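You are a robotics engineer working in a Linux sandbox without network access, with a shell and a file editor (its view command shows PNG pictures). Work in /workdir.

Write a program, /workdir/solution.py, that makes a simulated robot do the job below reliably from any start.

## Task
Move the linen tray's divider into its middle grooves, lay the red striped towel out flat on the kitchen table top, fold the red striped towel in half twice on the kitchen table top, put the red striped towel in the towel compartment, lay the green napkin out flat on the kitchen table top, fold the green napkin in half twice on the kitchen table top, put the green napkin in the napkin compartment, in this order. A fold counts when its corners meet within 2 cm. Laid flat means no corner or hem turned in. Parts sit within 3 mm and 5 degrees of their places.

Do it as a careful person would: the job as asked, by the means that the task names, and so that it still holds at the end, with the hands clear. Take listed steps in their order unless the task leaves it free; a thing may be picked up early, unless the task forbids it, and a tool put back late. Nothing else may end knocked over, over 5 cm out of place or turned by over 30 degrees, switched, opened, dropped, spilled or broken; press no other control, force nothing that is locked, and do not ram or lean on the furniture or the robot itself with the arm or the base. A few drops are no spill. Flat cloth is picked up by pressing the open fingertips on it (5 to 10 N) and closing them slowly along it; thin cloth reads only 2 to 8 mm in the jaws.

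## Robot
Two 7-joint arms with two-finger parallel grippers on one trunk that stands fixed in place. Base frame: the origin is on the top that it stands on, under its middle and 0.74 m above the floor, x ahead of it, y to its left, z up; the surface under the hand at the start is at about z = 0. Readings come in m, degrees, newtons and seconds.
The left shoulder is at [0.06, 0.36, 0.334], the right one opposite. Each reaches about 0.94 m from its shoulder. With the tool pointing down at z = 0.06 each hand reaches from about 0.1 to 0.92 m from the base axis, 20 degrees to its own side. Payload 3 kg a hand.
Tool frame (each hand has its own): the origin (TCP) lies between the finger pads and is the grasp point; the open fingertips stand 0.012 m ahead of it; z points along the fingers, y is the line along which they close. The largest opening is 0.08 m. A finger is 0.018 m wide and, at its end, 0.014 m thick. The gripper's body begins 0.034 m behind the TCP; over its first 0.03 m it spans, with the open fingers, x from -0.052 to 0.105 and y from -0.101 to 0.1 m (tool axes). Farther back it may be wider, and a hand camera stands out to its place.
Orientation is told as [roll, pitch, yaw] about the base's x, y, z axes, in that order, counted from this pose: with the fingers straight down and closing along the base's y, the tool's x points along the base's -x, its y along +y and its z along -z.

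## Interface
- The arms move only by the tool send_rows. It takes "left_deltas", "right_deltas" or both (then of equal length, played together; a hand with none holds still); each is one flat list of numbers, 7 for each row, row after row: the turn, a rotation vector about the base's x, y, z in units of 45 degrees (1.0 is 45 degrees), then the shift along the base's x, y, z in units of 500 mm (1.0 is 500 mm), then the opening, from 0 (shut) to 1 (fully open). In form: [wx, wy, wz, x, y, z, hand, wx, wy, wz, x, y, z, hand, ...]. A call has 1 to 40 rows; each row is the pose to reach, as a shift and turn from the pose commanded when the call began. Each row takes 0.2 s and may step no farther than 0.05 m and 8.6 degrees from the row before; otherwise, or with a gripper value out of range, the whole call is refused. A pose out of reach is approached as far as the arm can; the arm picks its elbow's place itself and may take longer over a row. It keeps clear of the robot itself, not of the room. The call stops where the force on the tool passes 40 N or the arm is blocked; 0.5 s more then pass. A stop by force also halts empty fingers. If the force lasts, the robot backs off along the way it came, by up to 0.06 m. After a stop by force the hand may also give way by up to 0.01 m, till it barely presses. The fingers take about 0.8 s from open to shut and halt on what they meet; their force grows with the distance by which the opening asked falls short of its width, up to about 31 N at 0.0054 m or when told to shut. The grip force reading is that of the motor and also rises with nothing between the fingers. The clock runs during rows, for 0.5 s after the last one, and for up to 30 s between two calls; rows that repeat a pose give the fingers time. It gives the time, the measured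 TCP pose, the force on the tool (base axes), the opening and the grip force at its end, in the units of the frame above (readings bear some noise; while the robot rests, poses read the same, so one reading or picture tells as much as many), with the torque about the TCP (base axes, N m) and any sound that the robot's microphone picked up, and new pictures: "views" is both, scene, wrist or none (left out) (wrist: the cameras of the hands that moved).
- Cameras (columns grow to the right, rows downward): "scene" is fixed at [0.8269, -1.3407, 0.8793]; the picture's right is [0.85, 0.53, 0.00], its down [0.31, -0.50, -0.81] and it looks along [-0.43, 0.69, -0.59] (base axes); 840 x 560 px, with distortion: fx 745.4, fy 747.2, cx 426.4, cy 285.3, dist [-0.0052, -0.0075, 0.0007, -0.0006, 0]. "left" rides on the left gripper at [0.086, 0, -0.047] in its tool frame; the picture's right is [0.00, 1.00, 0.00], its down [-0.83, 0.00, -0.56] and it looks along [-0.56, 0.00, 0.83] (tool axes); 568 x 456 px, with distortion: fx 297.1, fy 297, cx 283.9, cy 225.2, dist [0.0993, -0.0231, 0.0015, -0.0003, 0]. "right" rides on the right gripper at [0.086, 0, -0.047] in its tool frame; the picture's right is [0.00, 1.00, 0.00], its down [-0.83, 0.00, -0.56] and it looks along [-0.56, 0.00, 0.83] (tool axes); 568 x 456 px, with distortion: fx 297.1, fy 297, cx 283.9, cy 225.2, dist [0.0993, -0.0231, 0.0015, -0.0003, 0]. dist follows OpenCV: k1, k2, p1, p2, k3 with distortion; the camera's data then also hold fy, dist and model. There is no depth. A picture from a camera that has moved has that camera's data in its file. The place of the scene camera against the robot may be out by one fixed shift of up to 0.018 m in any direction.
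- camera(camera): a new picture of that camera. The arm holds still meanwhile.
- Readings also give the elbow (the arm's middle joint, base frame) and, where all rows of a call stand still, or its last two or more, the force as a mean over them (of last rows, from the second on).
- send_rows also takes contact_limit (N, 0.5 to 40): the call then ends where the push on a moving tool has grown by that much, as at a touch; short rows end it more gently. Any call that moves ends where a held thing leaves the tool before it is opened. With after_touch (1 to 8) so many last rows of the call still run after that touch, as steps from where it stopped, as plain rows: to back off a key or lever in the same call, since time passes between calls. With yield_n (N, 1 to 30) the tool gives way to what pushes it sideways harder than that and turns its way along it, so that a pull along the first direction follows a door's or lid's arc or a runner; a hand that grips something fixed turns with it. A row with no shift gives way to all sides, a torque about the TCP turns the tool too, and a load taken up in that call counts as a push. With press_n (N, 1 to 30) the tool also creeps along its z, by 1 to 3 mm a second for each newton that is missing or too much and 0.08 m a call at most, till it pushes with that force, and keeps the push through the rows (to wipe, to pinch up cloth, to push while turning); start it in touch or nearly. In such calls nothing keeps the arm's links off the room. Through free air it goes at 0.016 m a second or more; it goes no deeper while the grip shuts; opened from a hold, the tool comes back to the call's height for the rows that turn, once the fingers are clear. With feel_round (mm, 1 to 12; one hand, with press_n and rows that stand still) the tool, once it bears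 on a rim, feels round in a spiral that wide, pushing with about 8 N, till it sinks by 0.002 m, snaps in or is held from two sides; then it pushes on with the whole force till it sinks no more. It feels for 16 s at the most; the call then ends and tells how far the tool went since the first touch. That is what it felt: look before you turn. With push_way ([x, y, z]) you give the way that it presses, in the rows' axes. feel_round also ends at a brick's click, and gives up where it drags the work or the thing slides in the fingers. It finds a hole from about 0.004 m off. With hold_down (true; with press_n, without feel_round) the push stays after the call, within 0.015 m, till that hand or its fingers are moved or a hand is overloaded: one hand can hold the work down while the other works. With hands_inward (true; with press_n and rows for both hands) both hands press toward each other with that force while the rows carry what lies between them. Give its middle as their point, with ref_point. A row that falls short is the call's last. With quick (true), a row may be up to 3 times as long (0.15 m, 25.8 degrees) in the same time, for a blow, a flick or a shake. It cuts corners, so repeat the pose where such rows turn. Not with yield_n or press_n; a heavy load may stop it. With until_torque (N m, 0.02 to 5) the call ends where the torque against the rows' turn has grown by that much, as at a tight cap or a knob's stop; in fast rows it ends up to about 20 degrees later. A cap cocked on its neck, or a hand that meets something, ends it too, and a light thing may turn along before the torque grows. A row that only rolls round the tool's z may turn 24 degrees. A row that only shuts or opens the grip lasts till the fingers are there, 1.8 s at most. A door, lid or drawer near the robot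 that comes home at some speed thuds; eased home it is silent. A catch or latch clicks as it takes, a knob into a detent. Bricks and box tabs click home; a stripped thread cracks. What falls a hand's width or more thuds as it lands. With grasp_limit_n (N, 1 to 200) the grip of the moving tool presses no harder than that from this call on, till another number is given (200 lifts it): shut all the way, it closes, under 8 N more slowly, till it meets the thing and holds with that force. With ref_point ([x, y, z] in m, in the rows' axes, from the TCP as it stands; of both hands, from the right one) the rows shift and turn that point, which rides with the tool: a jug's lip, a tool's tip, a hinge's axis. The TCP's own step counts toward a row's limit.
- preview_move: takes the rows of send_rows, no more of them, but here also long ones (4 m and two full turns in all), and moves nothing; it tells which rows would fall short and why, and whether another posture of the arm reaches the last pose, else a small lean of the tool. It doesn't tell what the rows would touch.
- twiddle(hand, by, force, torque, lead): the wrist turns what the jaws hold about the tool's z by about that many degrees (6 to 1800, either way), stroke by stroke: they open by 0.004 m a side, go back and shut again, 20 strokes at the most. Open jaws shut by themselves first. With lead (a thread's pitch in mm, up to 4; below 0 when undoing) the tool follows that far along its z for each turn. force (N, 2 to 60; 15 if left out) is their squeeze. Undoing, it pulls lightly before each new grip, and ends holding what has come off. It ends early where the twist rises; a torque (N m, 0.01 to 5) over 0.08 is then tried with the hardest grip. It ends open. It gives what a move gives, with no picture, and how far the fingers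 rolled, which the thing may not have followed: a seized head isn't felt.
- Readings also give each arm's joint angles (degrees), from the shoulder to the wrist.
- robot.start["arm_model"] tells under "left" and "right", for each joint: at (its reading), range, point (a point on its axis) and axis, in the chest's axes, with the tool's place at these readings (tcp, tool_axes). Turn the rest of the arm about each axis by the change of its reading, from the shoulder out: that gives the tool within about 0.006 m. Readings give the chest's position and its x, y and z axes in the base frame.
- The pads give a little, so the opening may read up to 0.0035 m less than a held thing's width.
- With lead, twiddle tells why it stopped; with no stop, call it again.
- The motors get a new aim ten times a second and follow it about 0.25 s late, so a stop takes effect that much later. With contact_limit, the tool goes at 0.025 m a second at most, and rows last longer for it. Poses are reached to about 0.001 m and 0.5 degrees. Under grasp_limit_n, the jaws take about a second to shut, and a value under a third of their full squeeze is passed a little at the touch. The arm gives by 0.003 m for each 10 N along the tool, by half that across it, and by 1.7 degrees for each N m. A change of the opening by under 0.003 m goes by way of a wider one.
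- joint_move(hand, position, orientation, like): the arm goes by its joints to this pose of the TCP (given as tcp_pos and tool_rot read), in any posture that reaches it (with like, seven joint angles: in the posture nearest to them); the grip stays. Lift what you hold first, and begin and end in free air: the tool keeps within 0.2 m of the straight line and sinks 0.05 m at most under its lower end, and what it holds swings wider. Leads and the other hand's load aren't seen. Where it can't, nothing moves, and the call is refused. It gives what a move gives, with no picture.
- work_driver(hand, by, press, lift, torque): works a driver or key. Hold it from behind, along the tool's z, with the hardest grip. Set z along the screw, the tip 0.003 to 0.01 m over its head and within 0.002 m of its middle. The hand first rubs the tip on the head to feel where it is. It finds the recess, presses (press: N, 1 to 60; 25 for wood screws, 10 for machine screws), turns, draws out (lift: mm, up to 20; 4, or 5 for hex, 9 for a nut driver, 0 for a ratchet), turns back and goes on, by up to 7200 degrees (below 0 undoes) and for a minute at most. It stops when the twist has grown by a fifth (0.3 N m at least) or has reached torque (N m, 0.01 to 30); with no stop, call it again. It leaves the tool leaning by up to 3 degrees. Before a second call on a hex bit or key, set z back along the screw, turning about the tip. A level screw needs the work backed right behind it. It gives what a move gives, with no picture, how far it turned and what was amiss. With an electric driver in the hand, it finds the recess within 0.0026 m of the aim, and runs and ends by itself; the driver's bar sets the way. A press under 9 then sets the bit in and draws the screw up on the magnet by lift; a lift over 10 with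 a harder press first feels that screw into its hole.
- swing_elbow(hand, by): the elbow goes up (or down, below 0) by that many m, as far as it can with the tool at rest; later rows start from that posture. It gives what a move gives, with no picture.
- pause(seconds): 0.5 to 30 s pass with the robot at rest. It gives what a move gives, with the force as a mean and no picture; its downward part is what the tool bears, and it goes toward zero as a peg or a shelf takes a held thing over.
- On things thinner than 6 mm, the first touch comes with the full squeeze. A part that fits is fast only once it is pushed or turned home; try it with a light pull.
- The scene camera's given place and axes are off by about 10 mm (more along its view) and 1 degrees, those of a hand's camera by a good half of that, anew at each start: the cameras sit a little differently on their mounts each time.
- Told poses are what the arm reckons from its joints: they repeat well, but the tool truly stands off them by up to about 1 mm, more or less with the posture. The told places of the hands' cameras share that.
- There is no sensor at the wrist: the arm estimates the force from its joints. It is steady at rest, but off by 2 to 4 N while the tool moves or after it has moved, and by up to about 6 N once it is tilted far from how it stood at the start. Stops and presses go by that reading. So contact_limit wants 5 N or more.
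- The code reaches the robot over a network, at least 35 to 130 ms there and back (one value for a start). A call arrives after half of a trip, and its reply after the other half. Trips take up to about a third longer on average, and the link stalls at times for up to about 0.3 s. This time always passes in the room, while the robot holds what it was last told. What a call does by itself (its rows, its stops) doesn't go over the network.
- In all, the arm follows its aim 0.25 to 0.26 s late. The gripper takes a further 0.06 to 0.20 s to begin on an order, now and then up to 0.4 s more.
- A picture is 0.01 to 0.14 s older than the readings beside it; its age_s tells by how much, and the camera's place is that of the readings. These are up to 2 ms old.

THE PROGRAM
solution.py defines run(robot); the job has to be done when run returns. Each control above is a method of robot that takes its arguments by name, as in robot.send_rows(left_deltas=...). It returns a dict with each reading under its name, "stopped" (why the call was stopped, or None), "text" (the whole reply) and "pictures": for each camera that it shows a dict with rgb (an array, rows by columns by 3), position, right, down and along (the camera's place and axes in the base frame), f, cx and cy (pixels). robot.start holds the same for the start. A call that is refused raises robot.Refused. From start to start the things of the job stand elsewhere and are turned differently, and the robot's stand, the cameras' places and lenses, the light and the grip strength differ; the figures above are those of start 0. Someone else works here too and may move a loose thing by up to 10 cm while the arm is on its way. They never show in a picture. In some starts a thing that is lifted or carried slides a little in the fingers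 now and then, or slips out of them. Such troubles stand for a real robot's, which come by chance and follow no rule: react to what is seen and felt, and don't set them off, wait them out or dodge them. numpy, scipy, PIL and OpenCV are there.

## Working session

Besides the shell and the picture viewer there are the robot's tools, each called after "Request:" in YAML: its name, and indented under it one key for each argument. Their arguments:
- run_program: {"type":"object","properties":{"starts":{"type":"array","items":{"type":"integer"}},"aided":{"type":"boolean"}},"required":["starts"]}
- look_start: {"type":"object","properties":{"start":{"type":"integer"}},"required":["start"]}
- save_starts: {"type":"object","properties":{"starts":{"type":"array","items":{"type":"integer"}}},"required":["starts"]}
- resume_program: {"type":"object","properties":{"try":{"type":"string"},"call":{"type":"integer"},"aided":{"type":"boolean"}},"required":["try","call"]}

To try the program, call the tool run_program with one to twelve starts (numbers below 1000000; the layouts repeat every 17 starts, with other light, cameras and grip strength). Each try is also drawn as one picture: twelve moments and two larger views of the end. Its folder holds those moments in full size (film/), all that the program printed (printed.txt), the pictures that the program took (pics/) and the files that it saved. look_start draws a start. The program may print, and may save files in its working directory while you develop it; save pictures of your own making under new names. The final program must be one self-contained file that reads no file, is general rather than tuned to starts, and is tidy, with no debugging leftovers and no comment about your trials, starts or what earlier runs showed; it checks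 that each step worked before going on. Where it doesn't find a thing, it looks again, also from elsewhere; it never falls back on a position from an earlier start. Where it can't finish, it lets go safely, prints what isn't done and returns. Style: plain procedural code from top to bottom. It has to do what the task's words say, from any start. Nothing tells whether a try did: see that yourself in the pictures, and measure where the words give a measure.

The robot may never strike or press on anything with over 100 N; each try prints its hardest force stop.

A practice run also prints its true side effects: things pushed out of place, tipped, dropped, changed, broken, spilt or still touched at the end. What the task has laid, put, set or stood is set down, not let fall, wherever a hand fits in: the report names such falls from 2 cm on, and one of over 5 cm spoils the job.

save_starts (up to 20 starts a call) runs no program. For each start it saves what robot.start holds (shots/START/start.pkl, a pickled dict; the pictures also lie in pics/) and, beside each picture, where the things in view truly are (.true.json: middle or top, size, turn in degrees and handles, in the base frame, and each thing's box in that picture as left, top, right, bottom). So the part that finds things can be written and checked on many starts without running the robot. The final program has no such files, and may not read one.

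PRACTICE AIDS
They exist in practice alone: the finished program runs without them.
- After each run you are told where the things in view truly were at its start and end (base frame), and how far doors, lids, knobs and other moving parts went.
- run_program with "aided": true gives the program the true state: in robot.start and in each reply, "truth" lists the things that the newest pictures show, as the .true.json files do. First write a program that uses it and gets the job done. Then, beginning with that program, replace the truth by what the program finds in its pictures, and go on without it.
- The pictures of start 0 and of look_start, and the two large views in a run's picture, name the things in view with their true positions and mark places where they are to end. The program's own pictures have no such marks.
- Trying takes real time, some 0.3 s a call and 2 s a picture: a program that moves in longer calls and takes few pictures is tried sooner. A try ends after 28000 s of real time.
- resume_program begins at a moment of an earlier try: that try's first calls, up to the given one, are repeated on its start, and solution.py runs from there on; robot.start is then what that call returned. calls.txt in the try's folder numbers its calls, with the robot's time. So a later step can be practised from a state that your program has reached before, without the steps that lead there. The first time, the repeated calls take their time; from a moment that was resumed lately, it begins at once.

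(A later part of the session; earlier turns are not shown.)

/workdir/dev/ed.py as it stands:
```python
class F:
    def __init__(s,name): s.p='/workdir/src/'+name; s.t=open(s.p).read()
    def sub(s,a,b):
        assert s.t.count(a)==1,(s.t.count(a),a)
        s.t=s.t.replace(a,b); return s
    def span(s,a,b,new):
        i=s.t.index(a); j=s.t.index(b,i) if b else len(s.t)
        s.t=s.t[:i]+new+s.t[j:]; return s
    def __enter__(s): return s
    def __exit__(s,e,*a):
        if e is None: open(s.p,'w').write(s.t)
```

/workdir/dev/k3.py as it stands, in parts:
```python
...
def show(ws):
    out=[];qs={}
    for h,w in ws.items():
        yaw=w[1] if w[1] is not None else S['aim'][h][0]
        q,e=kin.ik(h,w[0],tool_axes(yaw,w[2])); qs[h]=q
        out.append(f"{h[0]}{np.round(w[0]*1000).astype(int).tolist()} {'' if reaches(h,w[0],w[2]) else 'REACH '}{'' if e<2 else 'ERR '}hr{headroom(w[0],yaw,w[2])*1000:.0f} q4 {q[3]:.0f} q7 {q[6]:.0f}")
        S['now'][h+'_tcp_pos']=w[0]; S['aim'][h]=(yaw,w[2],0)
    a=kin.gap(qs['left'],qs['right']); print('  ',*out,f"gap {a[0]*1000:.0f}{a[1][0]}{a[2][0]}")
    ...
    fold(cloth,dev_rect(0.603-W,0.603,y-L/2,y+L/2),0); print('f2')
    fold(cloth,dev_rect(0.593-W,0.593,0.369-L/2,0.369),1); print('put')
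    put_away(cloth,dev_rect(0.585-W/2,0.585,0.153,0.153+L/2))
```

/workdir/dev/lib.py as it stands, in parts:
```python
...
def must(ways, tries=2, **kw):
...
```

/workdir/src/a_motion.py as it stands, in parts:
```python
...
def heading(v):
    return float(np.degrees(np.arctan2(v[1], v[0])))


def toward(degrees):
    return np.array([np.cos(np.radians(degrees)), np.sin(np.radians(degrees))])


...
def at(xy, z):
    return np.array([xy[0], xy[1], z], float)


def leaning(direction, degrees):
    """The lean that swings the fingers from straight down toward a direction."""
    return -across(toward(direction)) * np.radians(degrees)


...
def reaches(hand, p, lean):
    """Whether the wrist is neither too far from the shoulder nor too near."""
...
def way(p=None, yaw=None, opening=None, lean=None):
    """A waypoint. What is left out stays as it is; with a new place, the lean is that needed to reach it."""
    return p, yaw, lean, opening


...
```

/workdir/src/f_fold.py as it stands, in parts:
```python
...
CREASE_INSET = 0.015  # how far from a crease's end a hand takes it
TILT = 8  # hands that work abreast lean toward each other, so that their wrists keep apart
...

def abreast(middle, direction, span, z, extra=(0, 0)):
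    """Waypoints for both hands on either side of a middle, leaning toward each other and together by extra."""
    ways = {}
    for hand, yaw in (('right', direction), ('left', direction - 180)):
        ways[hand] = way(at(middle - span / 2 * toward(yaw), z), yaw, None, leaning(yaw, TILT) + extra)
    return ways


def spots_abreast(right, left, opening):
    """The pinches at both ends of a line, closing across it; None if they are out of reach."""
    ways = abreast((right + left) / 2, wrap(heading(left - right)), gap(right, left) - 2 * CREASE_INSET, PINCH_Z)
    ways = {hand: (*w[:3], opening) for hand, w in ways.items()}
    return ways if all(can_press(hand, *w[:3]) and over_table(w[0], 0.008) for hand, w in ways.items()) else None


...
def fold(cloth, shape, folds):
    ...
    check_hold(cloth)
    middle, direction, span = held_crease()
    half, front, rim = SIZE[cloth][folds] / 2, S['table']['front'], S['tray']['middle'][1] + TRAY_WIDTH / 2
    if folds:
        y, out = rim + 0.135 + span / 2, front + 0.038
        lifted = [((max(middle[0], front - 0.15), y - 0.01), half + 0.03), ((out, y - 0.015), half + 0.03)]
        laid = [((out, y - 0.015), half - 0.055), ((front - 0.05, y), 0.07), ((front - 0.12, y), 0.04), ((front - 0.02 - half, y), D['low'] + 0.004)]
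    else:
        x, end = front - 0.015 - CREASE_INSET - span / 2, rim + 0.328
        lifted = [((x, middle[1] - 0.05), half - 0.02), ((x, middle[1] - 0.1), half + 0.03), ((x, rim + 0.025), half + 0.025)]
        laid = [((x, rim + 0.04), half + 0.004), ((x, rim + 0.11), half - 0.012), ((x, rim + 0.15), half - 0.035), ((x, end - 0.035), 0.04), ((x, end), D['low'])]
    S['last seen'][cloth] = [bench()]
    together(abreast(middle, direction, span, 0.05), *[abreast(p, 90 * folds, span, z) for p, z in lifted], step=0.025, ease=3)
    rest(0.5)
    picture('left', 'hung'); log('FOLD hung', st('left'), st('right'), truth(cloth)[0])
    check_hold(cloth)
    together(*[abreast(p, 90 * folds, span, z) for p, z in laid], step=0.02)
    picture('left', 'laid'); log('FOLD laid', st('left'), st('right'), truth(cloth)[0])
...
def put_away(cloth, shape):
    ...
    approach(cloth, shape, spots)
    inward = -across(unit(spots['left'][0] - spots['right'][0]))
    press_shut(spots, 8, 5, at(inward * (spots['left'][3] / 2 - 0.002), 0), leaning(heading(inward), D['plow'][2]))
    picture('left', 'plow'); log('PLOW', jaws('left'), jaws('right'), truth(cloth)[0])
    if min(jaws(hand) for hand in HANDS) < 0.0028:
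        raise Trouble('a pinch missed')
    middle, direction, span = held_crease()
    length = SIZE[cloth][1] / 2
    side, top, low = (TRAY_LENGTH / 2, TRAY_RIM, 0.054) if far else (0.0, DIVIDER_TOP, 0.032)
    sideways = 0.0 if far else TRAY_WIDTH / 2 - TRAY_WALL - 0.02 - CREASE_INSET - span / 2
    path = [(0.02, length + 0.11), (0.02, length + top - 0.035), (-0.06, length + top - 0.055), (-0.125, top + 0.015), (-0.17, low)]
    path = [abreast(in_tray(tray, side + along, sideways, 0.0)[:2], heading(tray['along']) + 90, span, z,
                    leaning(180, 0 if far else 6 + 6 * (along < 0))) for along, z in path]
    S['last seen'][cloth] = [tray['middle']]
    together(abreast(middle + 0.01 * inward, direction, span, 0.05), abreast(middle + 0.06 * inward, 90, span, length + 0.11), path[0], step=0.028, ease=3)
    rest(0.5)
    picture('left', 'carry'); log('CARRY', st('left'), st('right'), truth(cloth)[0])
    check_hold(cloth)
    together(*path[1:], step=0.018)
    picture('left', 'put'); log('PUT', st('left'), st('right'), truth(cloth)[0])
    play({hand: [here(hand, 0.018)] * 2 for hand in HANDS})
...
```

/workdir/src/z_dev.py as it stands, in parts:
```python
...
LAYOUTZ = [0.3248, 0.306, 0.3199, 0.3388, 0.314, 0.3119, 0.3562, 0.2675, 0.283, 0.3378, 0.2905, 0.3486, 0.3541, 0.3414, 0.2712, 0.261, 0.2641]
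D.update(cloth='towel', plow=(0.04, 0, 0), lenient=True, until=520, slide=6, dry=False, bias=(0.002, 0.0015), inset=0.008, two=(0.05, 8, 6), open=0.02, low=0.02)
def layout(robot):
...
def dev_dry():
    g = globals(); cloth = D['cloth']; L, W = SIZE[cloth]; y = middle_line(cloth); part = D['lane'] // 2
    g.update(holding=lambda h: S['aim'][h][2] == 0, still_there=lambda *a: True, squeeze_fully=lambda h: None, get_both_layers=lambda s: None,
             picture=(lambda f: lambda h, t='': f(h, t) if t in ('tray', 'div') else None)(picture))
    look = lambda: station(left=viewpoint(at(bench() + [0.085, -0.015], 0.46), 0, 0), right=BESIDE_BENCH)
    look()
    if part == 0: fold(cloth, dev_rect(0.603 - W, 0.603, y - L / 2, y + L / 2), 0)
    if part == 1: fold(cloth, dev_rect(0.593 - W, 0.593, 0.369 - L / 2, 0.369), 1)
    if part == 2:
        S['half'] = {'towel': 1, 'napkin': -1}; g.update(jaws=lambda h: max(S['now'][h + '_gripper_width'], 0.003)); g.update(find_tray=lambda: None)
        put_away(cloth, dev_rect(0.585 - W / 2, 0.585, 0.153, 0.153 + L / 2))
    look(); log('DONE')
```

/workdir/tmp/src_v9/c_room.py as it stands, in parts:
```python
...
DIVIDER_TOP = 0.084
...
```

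```bash
cd /workdir/dev; cat > p1.py <<'E'
from ed import F
with F('f_fold.py') as f:
    f.sub("rim + 0.328\n", "rim + 0.114 + half\n")
    f.span("def abreast(", "def spots_abreast", '''def abreast(middle, direction, span, z):
    """Waypoints for both hands on either side of a middle, leaning toward each other, and toward the robot where they must."""
    ways = {}
    for hand, yaw in (('right', direction), ('left', direction - 180)):
        p, leans = at(middle - span / 2 * toward(yaw), z), [leaning(yaw, TILT) + leaning(180, degrees) for degrees in range(0, 25, 2)]
        ways[hand] = way(p, yaw, None, next((lean for lean in leans if reaches(hand, p, lean)), leans[0]))
    return ways


''')
    f.sub("else (0.0, DIVIDER_TOP, 0.032)", "else (0.0, DIVIDER_TOP, 0.046)")
    f.sub("TRAY_WALL - 0.02 - CREASE_INSET", "TRAY_WALL - 0.015 - CREASE_INSET")
    f.sub("""heading(tray['along']) + 90, span, z,
                    leaning(180, 0 if far else 6 + 6 * (along < 0))) for along, z in path]""", "heading(tray['along']) + 90, span, z) for along, z in path]")
    f.sub("(-0.17, low)]", "(-0.165, low)]")
with F('z_dev.py') as f:
    f.sub("0.369 - L / 2, 0.369", "0.155, 0.155 + L / 2")
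E
python p1.py; sed -i 's/0.369-L\/2,0.369/0.155,0.155+L\/2/; s/hr{headroom/ln{np.round(np.degrees(w[2])).astype(int).tolist()} hr{headroom/' k3.py; python k3.py | tail -n 19; cd ..; sed -i 's/dry=False/dry=True/' src/z_dev.py; ./build.sh
```

```text
   r[434, 178, 14] ln[8, 0] hr33 q4 105 q7 -40 l[434, 301, 14] ln[-8, 0] hr33 q4 157 q7 -90 gap 30cc
   r[434, 178, 50] ln[8, 0] hr69 q4 107 q7 -40 l[434, 301, 50] ln[-8, 0] hr69 q4 158 q7 -104 gap 30cc
   r[458, 166, 191] ln[8, 0] hr210 q4 107 q7 -42 l[458, 289, 191] ln[-8, 0] hr210 q4 155 q7 -92 gap 30cc
   r[646, 161, 191] ln[8, 0] hr210 q4 65 q7 -52 l[646, 284, 191] ln[-8, 0] hr210 q4 118 q7 -92 gap 30cc
   r[646, 161, 106] ln[8, 0] hr125 q4 66 q7 -52 l[646, 284, 106] ln[-8, 0] hr125 q4 119 q7 -93 gap 30cc
   r[558, 176, 70] ln[8, 0] hr89 q4 86 q7 -48 l[558, 299, 70] ln[-8, 0] hr89 q4 137 q7 -97 gap 30cc
   r[488, 176, 40] ln[8, 0] hr59 q4 98 q7 -44 l[488, 299, 40] ln[-8, 0] hr59 q4 149 q7 -98 gap 30cc
   r[427, 176, 24] ln[8, 0] hr43 q4 107 q7 -40 l[427, 299, 24] ln[-8, 0] hr43 q4 159 q7 -91 gap 30cc
put
   r[436, 176, 14] ln[8, 0] hr33 q4 105 q7 -40 l[436, 299, 14] ln[-8, 0] hr33 q4 156 q7 -90 gap 30cc
   r[446, 176, 50] ln[8, 0] hr69 q4 106 q7 -41 l[446, 299, 50] ln[-8, 0] hr69 q4 156 q7 -103 gap 30cc
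   r[496, 176, 271] ln[8, 0] hr290 q4 95 q7 -43 l[496, 299, 271] ln[-8, 0] hr290 q4 144 q7 -90 gap 30cc
   r[373, -123, 271] ln[8, 0] hr206 q4 155 q7 -59 l[373, 0, 271] ln[-8, 0] hr221 q4 141 q7 -47 gap 30cc
   r[373, -123, 210] ln[8, 0] hr145 q4 159 q7 -62 l[373, 0, 210] ln[-8, 0] hr160 q4 145 q7 -50 gap 30cc
   r[293, -123, 190] ln[8, 14] hr107 q4 163 q7 -63 l[293, 0, 190] ln[-8, 0] hr140 q4 155 q7 -41 gap 32cc
   r[228, -123, 99] ln[8, 22] hr1 q4 167 q7 -78 l[228, 0, 99] ln[-8, 0] hr49 q4 160 q7 -41 gap 34cc
   r[188, -123, 46] ln[8, 24] hr-26 q4 166 q7 -92 l[188, 0, 46] ln[-8, 0] hr25 q4 161 q7 -21 gap 33lw
   l[188, 0, 76] ln[-8, 0] hr55 q4 163 q7 -31 r[188, -123, 76] REACH ln[8, 24] hr4 q4 169 q7 -84 gap 35cc
   r[293, -123, 190] ln[8, 14] hr107 q4 163 q7 -63 l[293, 0, 190] ln[-8, 0] hr140 q4 155 q7 -41 gap 32cc
1632 solution.py
```

Request:
run_program:
  starts: [0,1,2,3,4,5]
  aided: true

```text
start 0: the program ran to its end; ended at 64 s after 29 calls; force stops 3, the hardest at 40 N; side effects: none; picture: runs/015_start0/film.png
truly, at the start (base frame, m): tray divider middle [0.243, -0.097, 0.045], turned 90.0 degrees; red striped towel middle [0.242, -0.696, 0.016], its own corners [[0.243, -0.768, 0.003], [0.321, -0.677, 0.001], [0.282, -0.594, 0.01], [0.106, -0.653, 0.002]], 27% lying open; towel compartment top [0.457, -0.097, 0.006], turned 90.0 degrees; green napkin middle [0.517, -0.743, 0.021], its own corners [[0.494, -0.744, 0.001], [0.532, -0.615, 0.001], [0.465, -0.693, 0.001], [0.52, -0.891, 0.002]], 24% lying open; napkin compartment top [0.249, -0.097, 0.006], turned 90.0 degrees; linen tray middle [0.353, -0.097, 0.028], turned 90.0 degrees
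truly, at the end (base frame, m): tray divider middle [0.243, -0.097, 0.045], turned 90.0 degrees; red striped towel middle [0.242, -0.696, 0.016], its own corners [[0.243, -0.768, 0.003], [0.321, -0.677, 0.001], [0.282, -0.594, 0.01], [0.106, -0.653, 0.002]], 27% lying open; kitchen table top top [0.198, -0.182, 0.0], turned 90.0 degrees; towel compartment top [0.457, -0.097, 0.006], turned 90.0 degrees; green napkin middle [0.517, -0.743, 0.021], its own corners [[0.494, -0.744, 0.001], [0.532, -0.615, 0.001], [0.465, -0.693, 0.001], [0.52, -0.891, 0.002]], 24% lying open; napkin compartment top [0.249, -0.097, 0.006], turned 90.0 degrees; linen tray middle [0.353, -0.097, 0.028], turned 90.0 degrees

start 1: the program ran to its end; ended at 63 s after 29 calls; force stops 2, the hardest at 40 N; side effects: none; picture: runs/015_start1/film.png
truly, at the start (base frame, m): tray divider middle [0.243, -0.097, 0.045], turned 90.0 degrees; red striped towel middle [0.225, -0.643, 0.02], its own corners [[0.232, -0.697, 0.001], [0.302, -0.623, 0.001], [0.263, -0.549, 0.004], [0.102, -0.661, 0.001]], 26% lying open; towel compartment top [0.457, -0.097, 0.006], turned 90.0 degrees; green napkin middle [0.451, -0.733, 0.02], its own corners [[0.429, -0.718, 0.001], [0.467, -0.613, 0.001], [0.404, -0.693, 0.011], [0.468, -0.877, 0.001]], 18% lying open; napkin compartment top [0.249, -0.097, 0.006], turned 90.0 degrees; linen tray middle [0.353, -0.097, 0.028], turned 90.0 degrees
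truly, at the end (base frame, m): tray divider middle [0.243, -0.097, 0.045], turned 90.0 degrees; red striped towel middle [0.225, -0.643, 0.02], its own corners [[0.232, -0.697, 0.001], [0.302, -0.623, 0.001], [0.263, -0.549, 0.004], [0.102, -0.661, 0.001]], 26% lying open; kitchen table top top [0.198, -0.182, 0.0], turned 90.0 degrees; towel compartment top [0.457, -0.097, 0.006], turned 90.0 degrees; green napkin middle [0.451, -0.733, 0.02], its own corners [[0.429, -0.718, 0.001], [0.467, -0.613, 0.001], [0.404, -0.693, 0.011], [0.468, -0.877, 0.001]], 18% lying open; napkin compartment top [0.249, -0.097, 0.006], turned 90.0 degrees; linen tray middle [0.353, -0.097, 0.028], turned 90.0 degrees

start 2: the program ran to its end; ended at 55 s after 29 calls; force stops 3, the hardest at 40 N; side effects: none; picture: runs/015_start2/film.png
truly, at the start (base frame, m): tray divider middle [0.243, -0.097, 0.045], turned 90.0 degrees; red striped towel middle [0.224, -0.733, 0.021], its own corners [[0.272, -0.824, 0.003], [0.265, -0.71, 0.002], [0.262, -0.61, 0.001], [0.102, -0.802, 0.001]], 27% lying open; kitchen table top top [0.198, -0.182, 0.0], turned 90.0 degrees; towel compartment top [0.457, -0.097, 0.006], turned 90.0 degrees; green napkin middle [0.517, -0.711, 0.022], its own corners [[0.496, -0.722, 0.003], [0.533, -0.599, 0.001], [0.48, -0.676, 0.001], [0.491, -0.859, 0.002]], 24% lying open; napkin compartment top [0.249, -0.097, 0.006], turned 90.0 degrees; linen tray middle [0.353, -0.097, 0.028], turned 90.0 degrees
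truly, at the end (base frame, m): tray divider middle [0.243, -0.097, 0.045], turned 90.0 degrees; red striped towel middle [0.224, -0.733, 0.021], its own corners [[0.272, -0.824, 0.003], [0.265, -0.71, 0.002], [0.262, -0.61, 0.001], [0.102, -0.802, 0.001]], 27% lying open; kitchen table top top [0.198, -0.182, 0.0], turned 90.0 degrees; towel compartment top [0.457, -0.097, 0.006], turned 90.0 degrees; green napkin middle [0.517, -0.711, 0.022], its own corners [[0.496, -0.722, 0.003], [0.533, -0.599, 0.001], [0.48, -0.676, 0.001], [0.491, -0.859, 0.002]], 24% lying open; napkin compartment top [0.249, -0.097, 0.006], turned 90.0 degrees; linen tray middle [0.353, -0.097, 0.028], turned 90.0 degrees

start 3: the program ran to its end; ended at 39 s after 22 calls; force stops 2, the hardest at 40 N; side effects: none; picture: runs/015_start3/film.png
truly, at the start (base frame, m): tray divider middle [0.243, -0.097, 0.045], turned 90.0 degrees; red striped towel middle [0.198, -0.708, 0.018], its own corners [[0.206, -0.763, 0.001], [0.273, -0.662, 0.001], [0.196, -0.601, 0.001], [0.033, -0.769, 0.002]], 30% lying open; towel compartment top [0.457, -0.097, 0.006], turned 90.0 degrees; green napkin middle [0.507, -0.746, 0.018], its own corners [[0.48, -0.727, 0.001], [0.501, -0.607, 0.001], [0.464, -0.699, 0.024], [0.555, -0.888, 0.003]], 21% lying open; napkin compartment top [0.249, -0.097, 0.006], turned 90.0 degrees; linen tray middle [0.353, -0.097, 0.028], turned 90.0 degrees
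truly, at the end (base frame, m): tray divider middle [0.243, -0.097, 0.045], turned 90.0 degrees; red striped towel middle [0.198, -0.708, 0.018], its own corners [[0.206, -0.763, 0.001], [0.273, -0.662, 0.001], [0.196, -0.601, 0.001], [0.033, -0.769, 0.002]], 30% lying open; kitchen table top top [0.198, -0.182, 0.0], turned 90.0 degrees; towel compartment top [0.457, -0.097, 0.006], turned 90.0 degrees; green napkin middle [0.507, -0.746, 0.018], its own corners [[0.48, -0.727, 0.001], [0.501, -0.607, 0.001], [0.464, -0.699, 0.024], [0.555, -0.888, 0.003]], 21% lying open; napkin compartment top [0.249, -0.097, 0.006], turned 90.0 degrees; linen tray middle [0.353, -0.097, 0.028], turned 90.0 degrees

start 4: the program ran to its end; ended at 63 s after 29 calls; force stops 1, the hardest at 40 N; side effects: none; picture: runs/015_start4/film.png
truly, at the start (base frame, m): tray divider middle [0.243, -0.097, 0.045], turned 90.0 degrees; red striped towel middle [0.161, -0.679, 0.021], its own corners [[0.186, -0.796, 0.011], [0.218, -0.662, 0.001], [0.224, -0.55, 0.001], [0.007, -0.657, 0.001]], 27% lying open; towel compartment top [0.457, -0.097, 0.006], turned 90.0 degrees; green napkin middle [0.46, -0.648, 0.025], its own corners [[0.423, -0.663, 0.001], [0.419, -0.552, 0.001], [0.415, -0.633, 0.049], [0.516, -0.65, 0.001]], 17% lying open; napkin compartment top [0.249, -0.097, 0.006], turned 90.0 degrees; linen tray middle [0.353, -0.097, 0.028], turned 90.0 degrees
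truly, at the end (base frame, m): tray divider middle [0.243, -0.097, 0.045], turned 90.0 degrees; red striped towel middle [0.161, -0.679, 0.021], its own corners [[0.186, -0.796, 0.011], [0.218, -0.662, 0.001], [0.224, -0.55, 0.001], [0.007, -0.657, 0.001]], 27% lying open; kitchen table top top [0.198, -0.182, 0.0], turned 90.0 degrees; towel compartment top [0.457, -0.097, 0.006], turned 90.0 degrees; green napkin middle [0.46, -0.648, 0.025], its own corners [[0.423, -0.663, 0.001], [0.419, -0.552, 0.001], [0.415, -0.633, 0.049], [0.516, -0.65, 0.001]], 17% lying open; napkin compartment top [0.249, -0.097, 0.006], turned 90.0 degrees; linen tray middle [0.353, -0.097, 0.028], turned 90.0 degrees

start 5: the program ran to its end; ended at 49 s after 24 calls; force stops 2, the hardest at 40 N; side effects: linen divider is still touched; picture: runs/015_start5/film.png
truly, at the start (base frame, m): tray divider middle [0.243, -0.097, 0.045], turned 90.0 degrees; red striped towel middle [0.226, -0.686, 0.02], its own corners [[0.218, -0.763, 0.001], [0.294, -0.673, 0.002], [0.276, -0.601, 0.001], [0.064, -0.698, 0.001]], 28% lying open; green napkin middle [0.497, -0.721, 0.023], its own corners [[0.471, -0.701, 0.001], [0.52, -0.604, 0.001], [0.446, -0.659, 0.001], [0.486, -0.852, 0.001]], 20% lying open; linen tray middle [0.353, -0.097, 0.028], turned 90.0 degrees
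truly, at the end (base frame, m): tray divider middle [0.245, -0.097, 0.045], turned 90.0 degrees; red striped towel middle [0.226, -0.686, 0.02], its own corners [[0.218, -0.763, 0.001], [0.294, -0.673, 0.002], [0.276, -0.601, 0.001], [0.064, -0.698, 0.001]], 28% lying open; kitchen table top top [0.198, -0.182, 0.0], turned 90.0 degrees; towel compartment top [0.46, -0.097, 0.006], turned 90.0 degrees; green napkin middle [0.497, -0.721, 0.023], its own corners [[0.471, -0.701, 0.001], [0.52, -0.604, 0.001], [0.446, -0.659, 0.001], [0.486, -0.852, 0.001]], 20% lying open; napkin compartment top [0.252, -0.097, 0.006], turned 90.0 degrees; linen tray middle [0.356, -0.097, 0.028], turned 90.0 degrees
```

```bash
cd /workdir; ls runs | tail -20; tail -30 runs/015_start3/log.txt | cut -c1-250; echo; tail -15 runs/015_start3/printed.txt | cut -c1-250; echo ------; tail -30 runs/015_start5/log.txt | cut -c1-250; wc -l src/*
```

```text
013_start8
013_start9
014_start0
014_start1
014_start10
014_start11
014_start2
014_start3
014_start4
014_start5
014_start6
014_start7
014_start8
014_start9
015_start0
015_start1
015_start2
015_start3
015_start4
015_start5
[0s 0.0 c0] lane {'lane': 3, 'cloth': 'napkin', 'two': [0.06, 10, 7], 'open': 0.05, 'low': 0.02, 'plow': [0.04, 0, 0]}
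[26s 10.9 c9] mount [-0.1934, -0.1742, 0.4488] [0.0035, 0.0029, -0.0048] [180, 217, 112] 0.0426
[27s 10.9 c9] mount [0.1554, -0.0794, 0.3685] [-0.0036, 0.0024, -0.0065] [182, 190, 113] 0.0626
[36s 15.5 c11] table {'front': 0.608, 'left': 0.534, 'right': -0.899} {'left': [31.2537, 0.6786], 'right': [31.9372, 0.6856]}
[41s 17.8 c13] tray 0.6103 0.25 [0.354, -0.0978]
[62s 31.8 c18]    !! stopped in row 3 (right hand): the force on the tool passed its limit at 40 N (the readings are from after the [] R [0.433, 0.178, 0.013] [0, -8, 90] F[0, 0, 2] w0.0599 g0 q[30, 48, 24, 104, -28, 26, -19] L [0.433, 0.3, 0.013] [0
[67s 34.6 c19]    !! stopped in row 11 (left hand): the force on the tool passed its limit at 40 N (the readings are from after the [] R [0.434, 0.178, 0.013] [0, -8, 90] F[-1, 0, 2] w0.0 g29 q[30, 48, 24, 104, -28, 26, -19] L [0.433, 0.301, 0.014] [
[73s 38.1 c21] PINCH ok R [0.434, 0.178, 0.014] [0, -8, 90] F[-2, -2, 9] w0.0 g30 q[30, 48, 24, 104, -28, 26, -19]
[73s 38.1 c21] PINCH ok L [0.434, 0.301, 0.013] [0, -7, -89] F[-2, 1, 10] w0.0003 g2 q[-6, 21, 17, 155, 28, 2, -109]
[74s 38.8 c22]    !! stopped in row 1 (left hand): the arm was blocked (hand on something outside); the commanded pose is now the m [] L [0.434, 0.301, 0.014] [0, -7, -90] F[0, 0, 1] w0.0 g0 q[-6, 21, 17, 155, 28, 2, -109] R [0.434, 0.178, 0.014] [0,
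[74s 38.8 c22] Traceback (most recent call last):
  File "solution.py", line 1563, in run
    if D['dry']: return dev_dry()
                        ~~~~~~~^^
  File "solution.py", line 1628, in dev_dry
    if part == 1: fold(cloth, dev_rect(0.593 - W, 0.593, 0.155, 0.155 + L / 2), 1)
                  ~~~~^^^^^^^^^^^^^^^^^^^^^^^^^^^^^^^^^^^^^^^^^^^^^^^^^^^^^^^^^^^^
  File "solution.py", line 1441, in fold
    together(abreast(middle, direction, span, 0.05), *[abreast(p, 90 * folds, span, z) for p, z in lifted], step=0.025, ease=3)
    ~~~~~~~~^^^^^^^^^^^^^^^^^^^^^^^^^^^^^^^^^^^^^^^^^^^^^^^^^^^^^^^^^^^^^^^^^^^^^^^^^^^^^^^^^^^^^^^^^^^^^^^^^^^^^^^^^^^^^^^^^^^
  File "solution.py", line 1120, in together
    move(**{hand: [p[hand] for p in pairs] for hand in HANDS}, **options)
    ~~~~^^^^^^^^^^^^^^^^^^^^^^^^^^^^^^^^^^^^^^^^^^^^^^^^^^^^^^^^^^^^^^^^^
  File "solution.py", line 250, in move
    raise Trouble(why)
<run_path>.Trouble: stopped in row 1 (left hand): the arm was blocked (hand on something outside); the commanded pose is now the measured one


------
[0s 0.0 c0] lane {'lane': 5, 'cloth': 'napkin', 'two': [0.05, 16, 6], 'open': 0.02, 'low': 0.032, 'plow': [0.04, 0, -12]}
[28s 11.2 c9] mount [-0.3931, 0.2593, 0.2731] [-0.0011, -0.001, 0.0113] [166, 211, 94] 0.2002
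[29s 11.2 c9] mount [-0.0979, -0.1371, -0.575] [0.0007, 0.0015, 0.0065] [208, 212, 114] 0.0808
[38s 16.4 c11] table {'front': 0.604, 'left': 0.533, 'right': -0.9} {'left': [29.4166, 0.714], 'right': [29.2612, 0.7169]}
[43s 18.9 c13] tray 0.6516 0.75 [0.352, -0.0976]
[67s 34.5 c19]    !! stopped in row 3 (left hand): the force on the tool passed its limit at 40 N (the readings are from after the  [] R [0.436, 0.176, 0.014] [0, -8, 90] F[0, 0, 1] w0.04 g0 q[25, 50, 29, 103, -36, 28, -14] L [0.436, 0.299, 0.014] [0
[72s 37.8 c21] PINCH ok R [0.452, 0.176, 0.016] [11, -8, 89] F[-6, -3, 11] w0.0 g34 q[17, 57, 37, 95, -27, 40, -27]
[72s 37.8 c21] PINCH ok L [0.451, 0.298, 0.016] [-11, -7, -88] F[-14, 1, 16] w0.0 g34 q[1, 22, 5, 146, 18, 23, -99]
[72s 37.8 c21] PLOW 0.003 0.003 [[0.471, -0.701, 0.001], [0.52, -0.604, 0.001], [0.446, -0.659, 0.001], [0.486, -0.852, 0.001]]
[83s 44.6 c23] CARRY L [0.374, -0.0, 0.267] [0, -8, -89] F[0, -1, 0] w0.0 g34 q[22, -10, 25, 141, 14, 42, -52] R [0.375, -0.122, 0.267] [0, -8, 90] F[0, 0, 0] w0.0 g34 q[-4, -30, 39, 153, 33, 51, -80] [[0.471, -0.701, 0.001], [0.52, -0.604, 0.001], [
[90s 49.2 c24]    !! stopped in row 20 (right hand): the force on the tool passed its limit at 40 N (the readings are from after th [] L [0.2, -0.003, 0.065] [0, -8, -89] F[0, -2, -1] w0.0 g34 q[46, 11, 17, 161, -10, 0, -15] R [0.203, -0.126, 0.068] 
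[90s 49.2 c24] Traceback (most recent call last):
  File "solution.py", line 1563, in run
    if D['dry']: return dev_dry()
                        ~~~~~~~^^
  File "solution.py", line 1631, in dev_dry
    put_away(cloth, dev_rect(0.585 - W / 2, 0.585, 0.153, 0.153 + L / 2))
    ~~~~~~~~^^^^^^^^^^^^^^^^^^^^^^^^^^^^^^^^^^^^^^^^^^^^^^^^^^^^^^^^^^^^^
  File "solution.py", line 1484, in put_away
    together(*path[1:], step=0.018)
    ~~~~~~~~^^^^^^^^^^^^^^^^^^^^^^^
  File "solution.py", line 1120, in together
    move(**{hand: [p[hand] for p in pairs] for hand in HANDS}, **options)
    ~~~~^^^^^^^^^^^^^^^^^^^^^^^^^^^^^^^^^^^^^^^^^^^^^^^^^^^^^^^^^^^^^^^^^
  File "solution.py", line 250, in move
    raise Trouble(why)
<run_path>.Trouble: stopped in row 20 (right hand): the force on the tool passed its limit at 40 N (the readings are from after the stop); the commanded pose is now the measured one

  262 src/a_motion.py
  281 src/b_vision.py
  133 src/c_room.py
  310 src/d_hands.py
  349 src/e_spread.py
  233 src/f_fold.py
   64 src/z_dev.py
 1632 total
```

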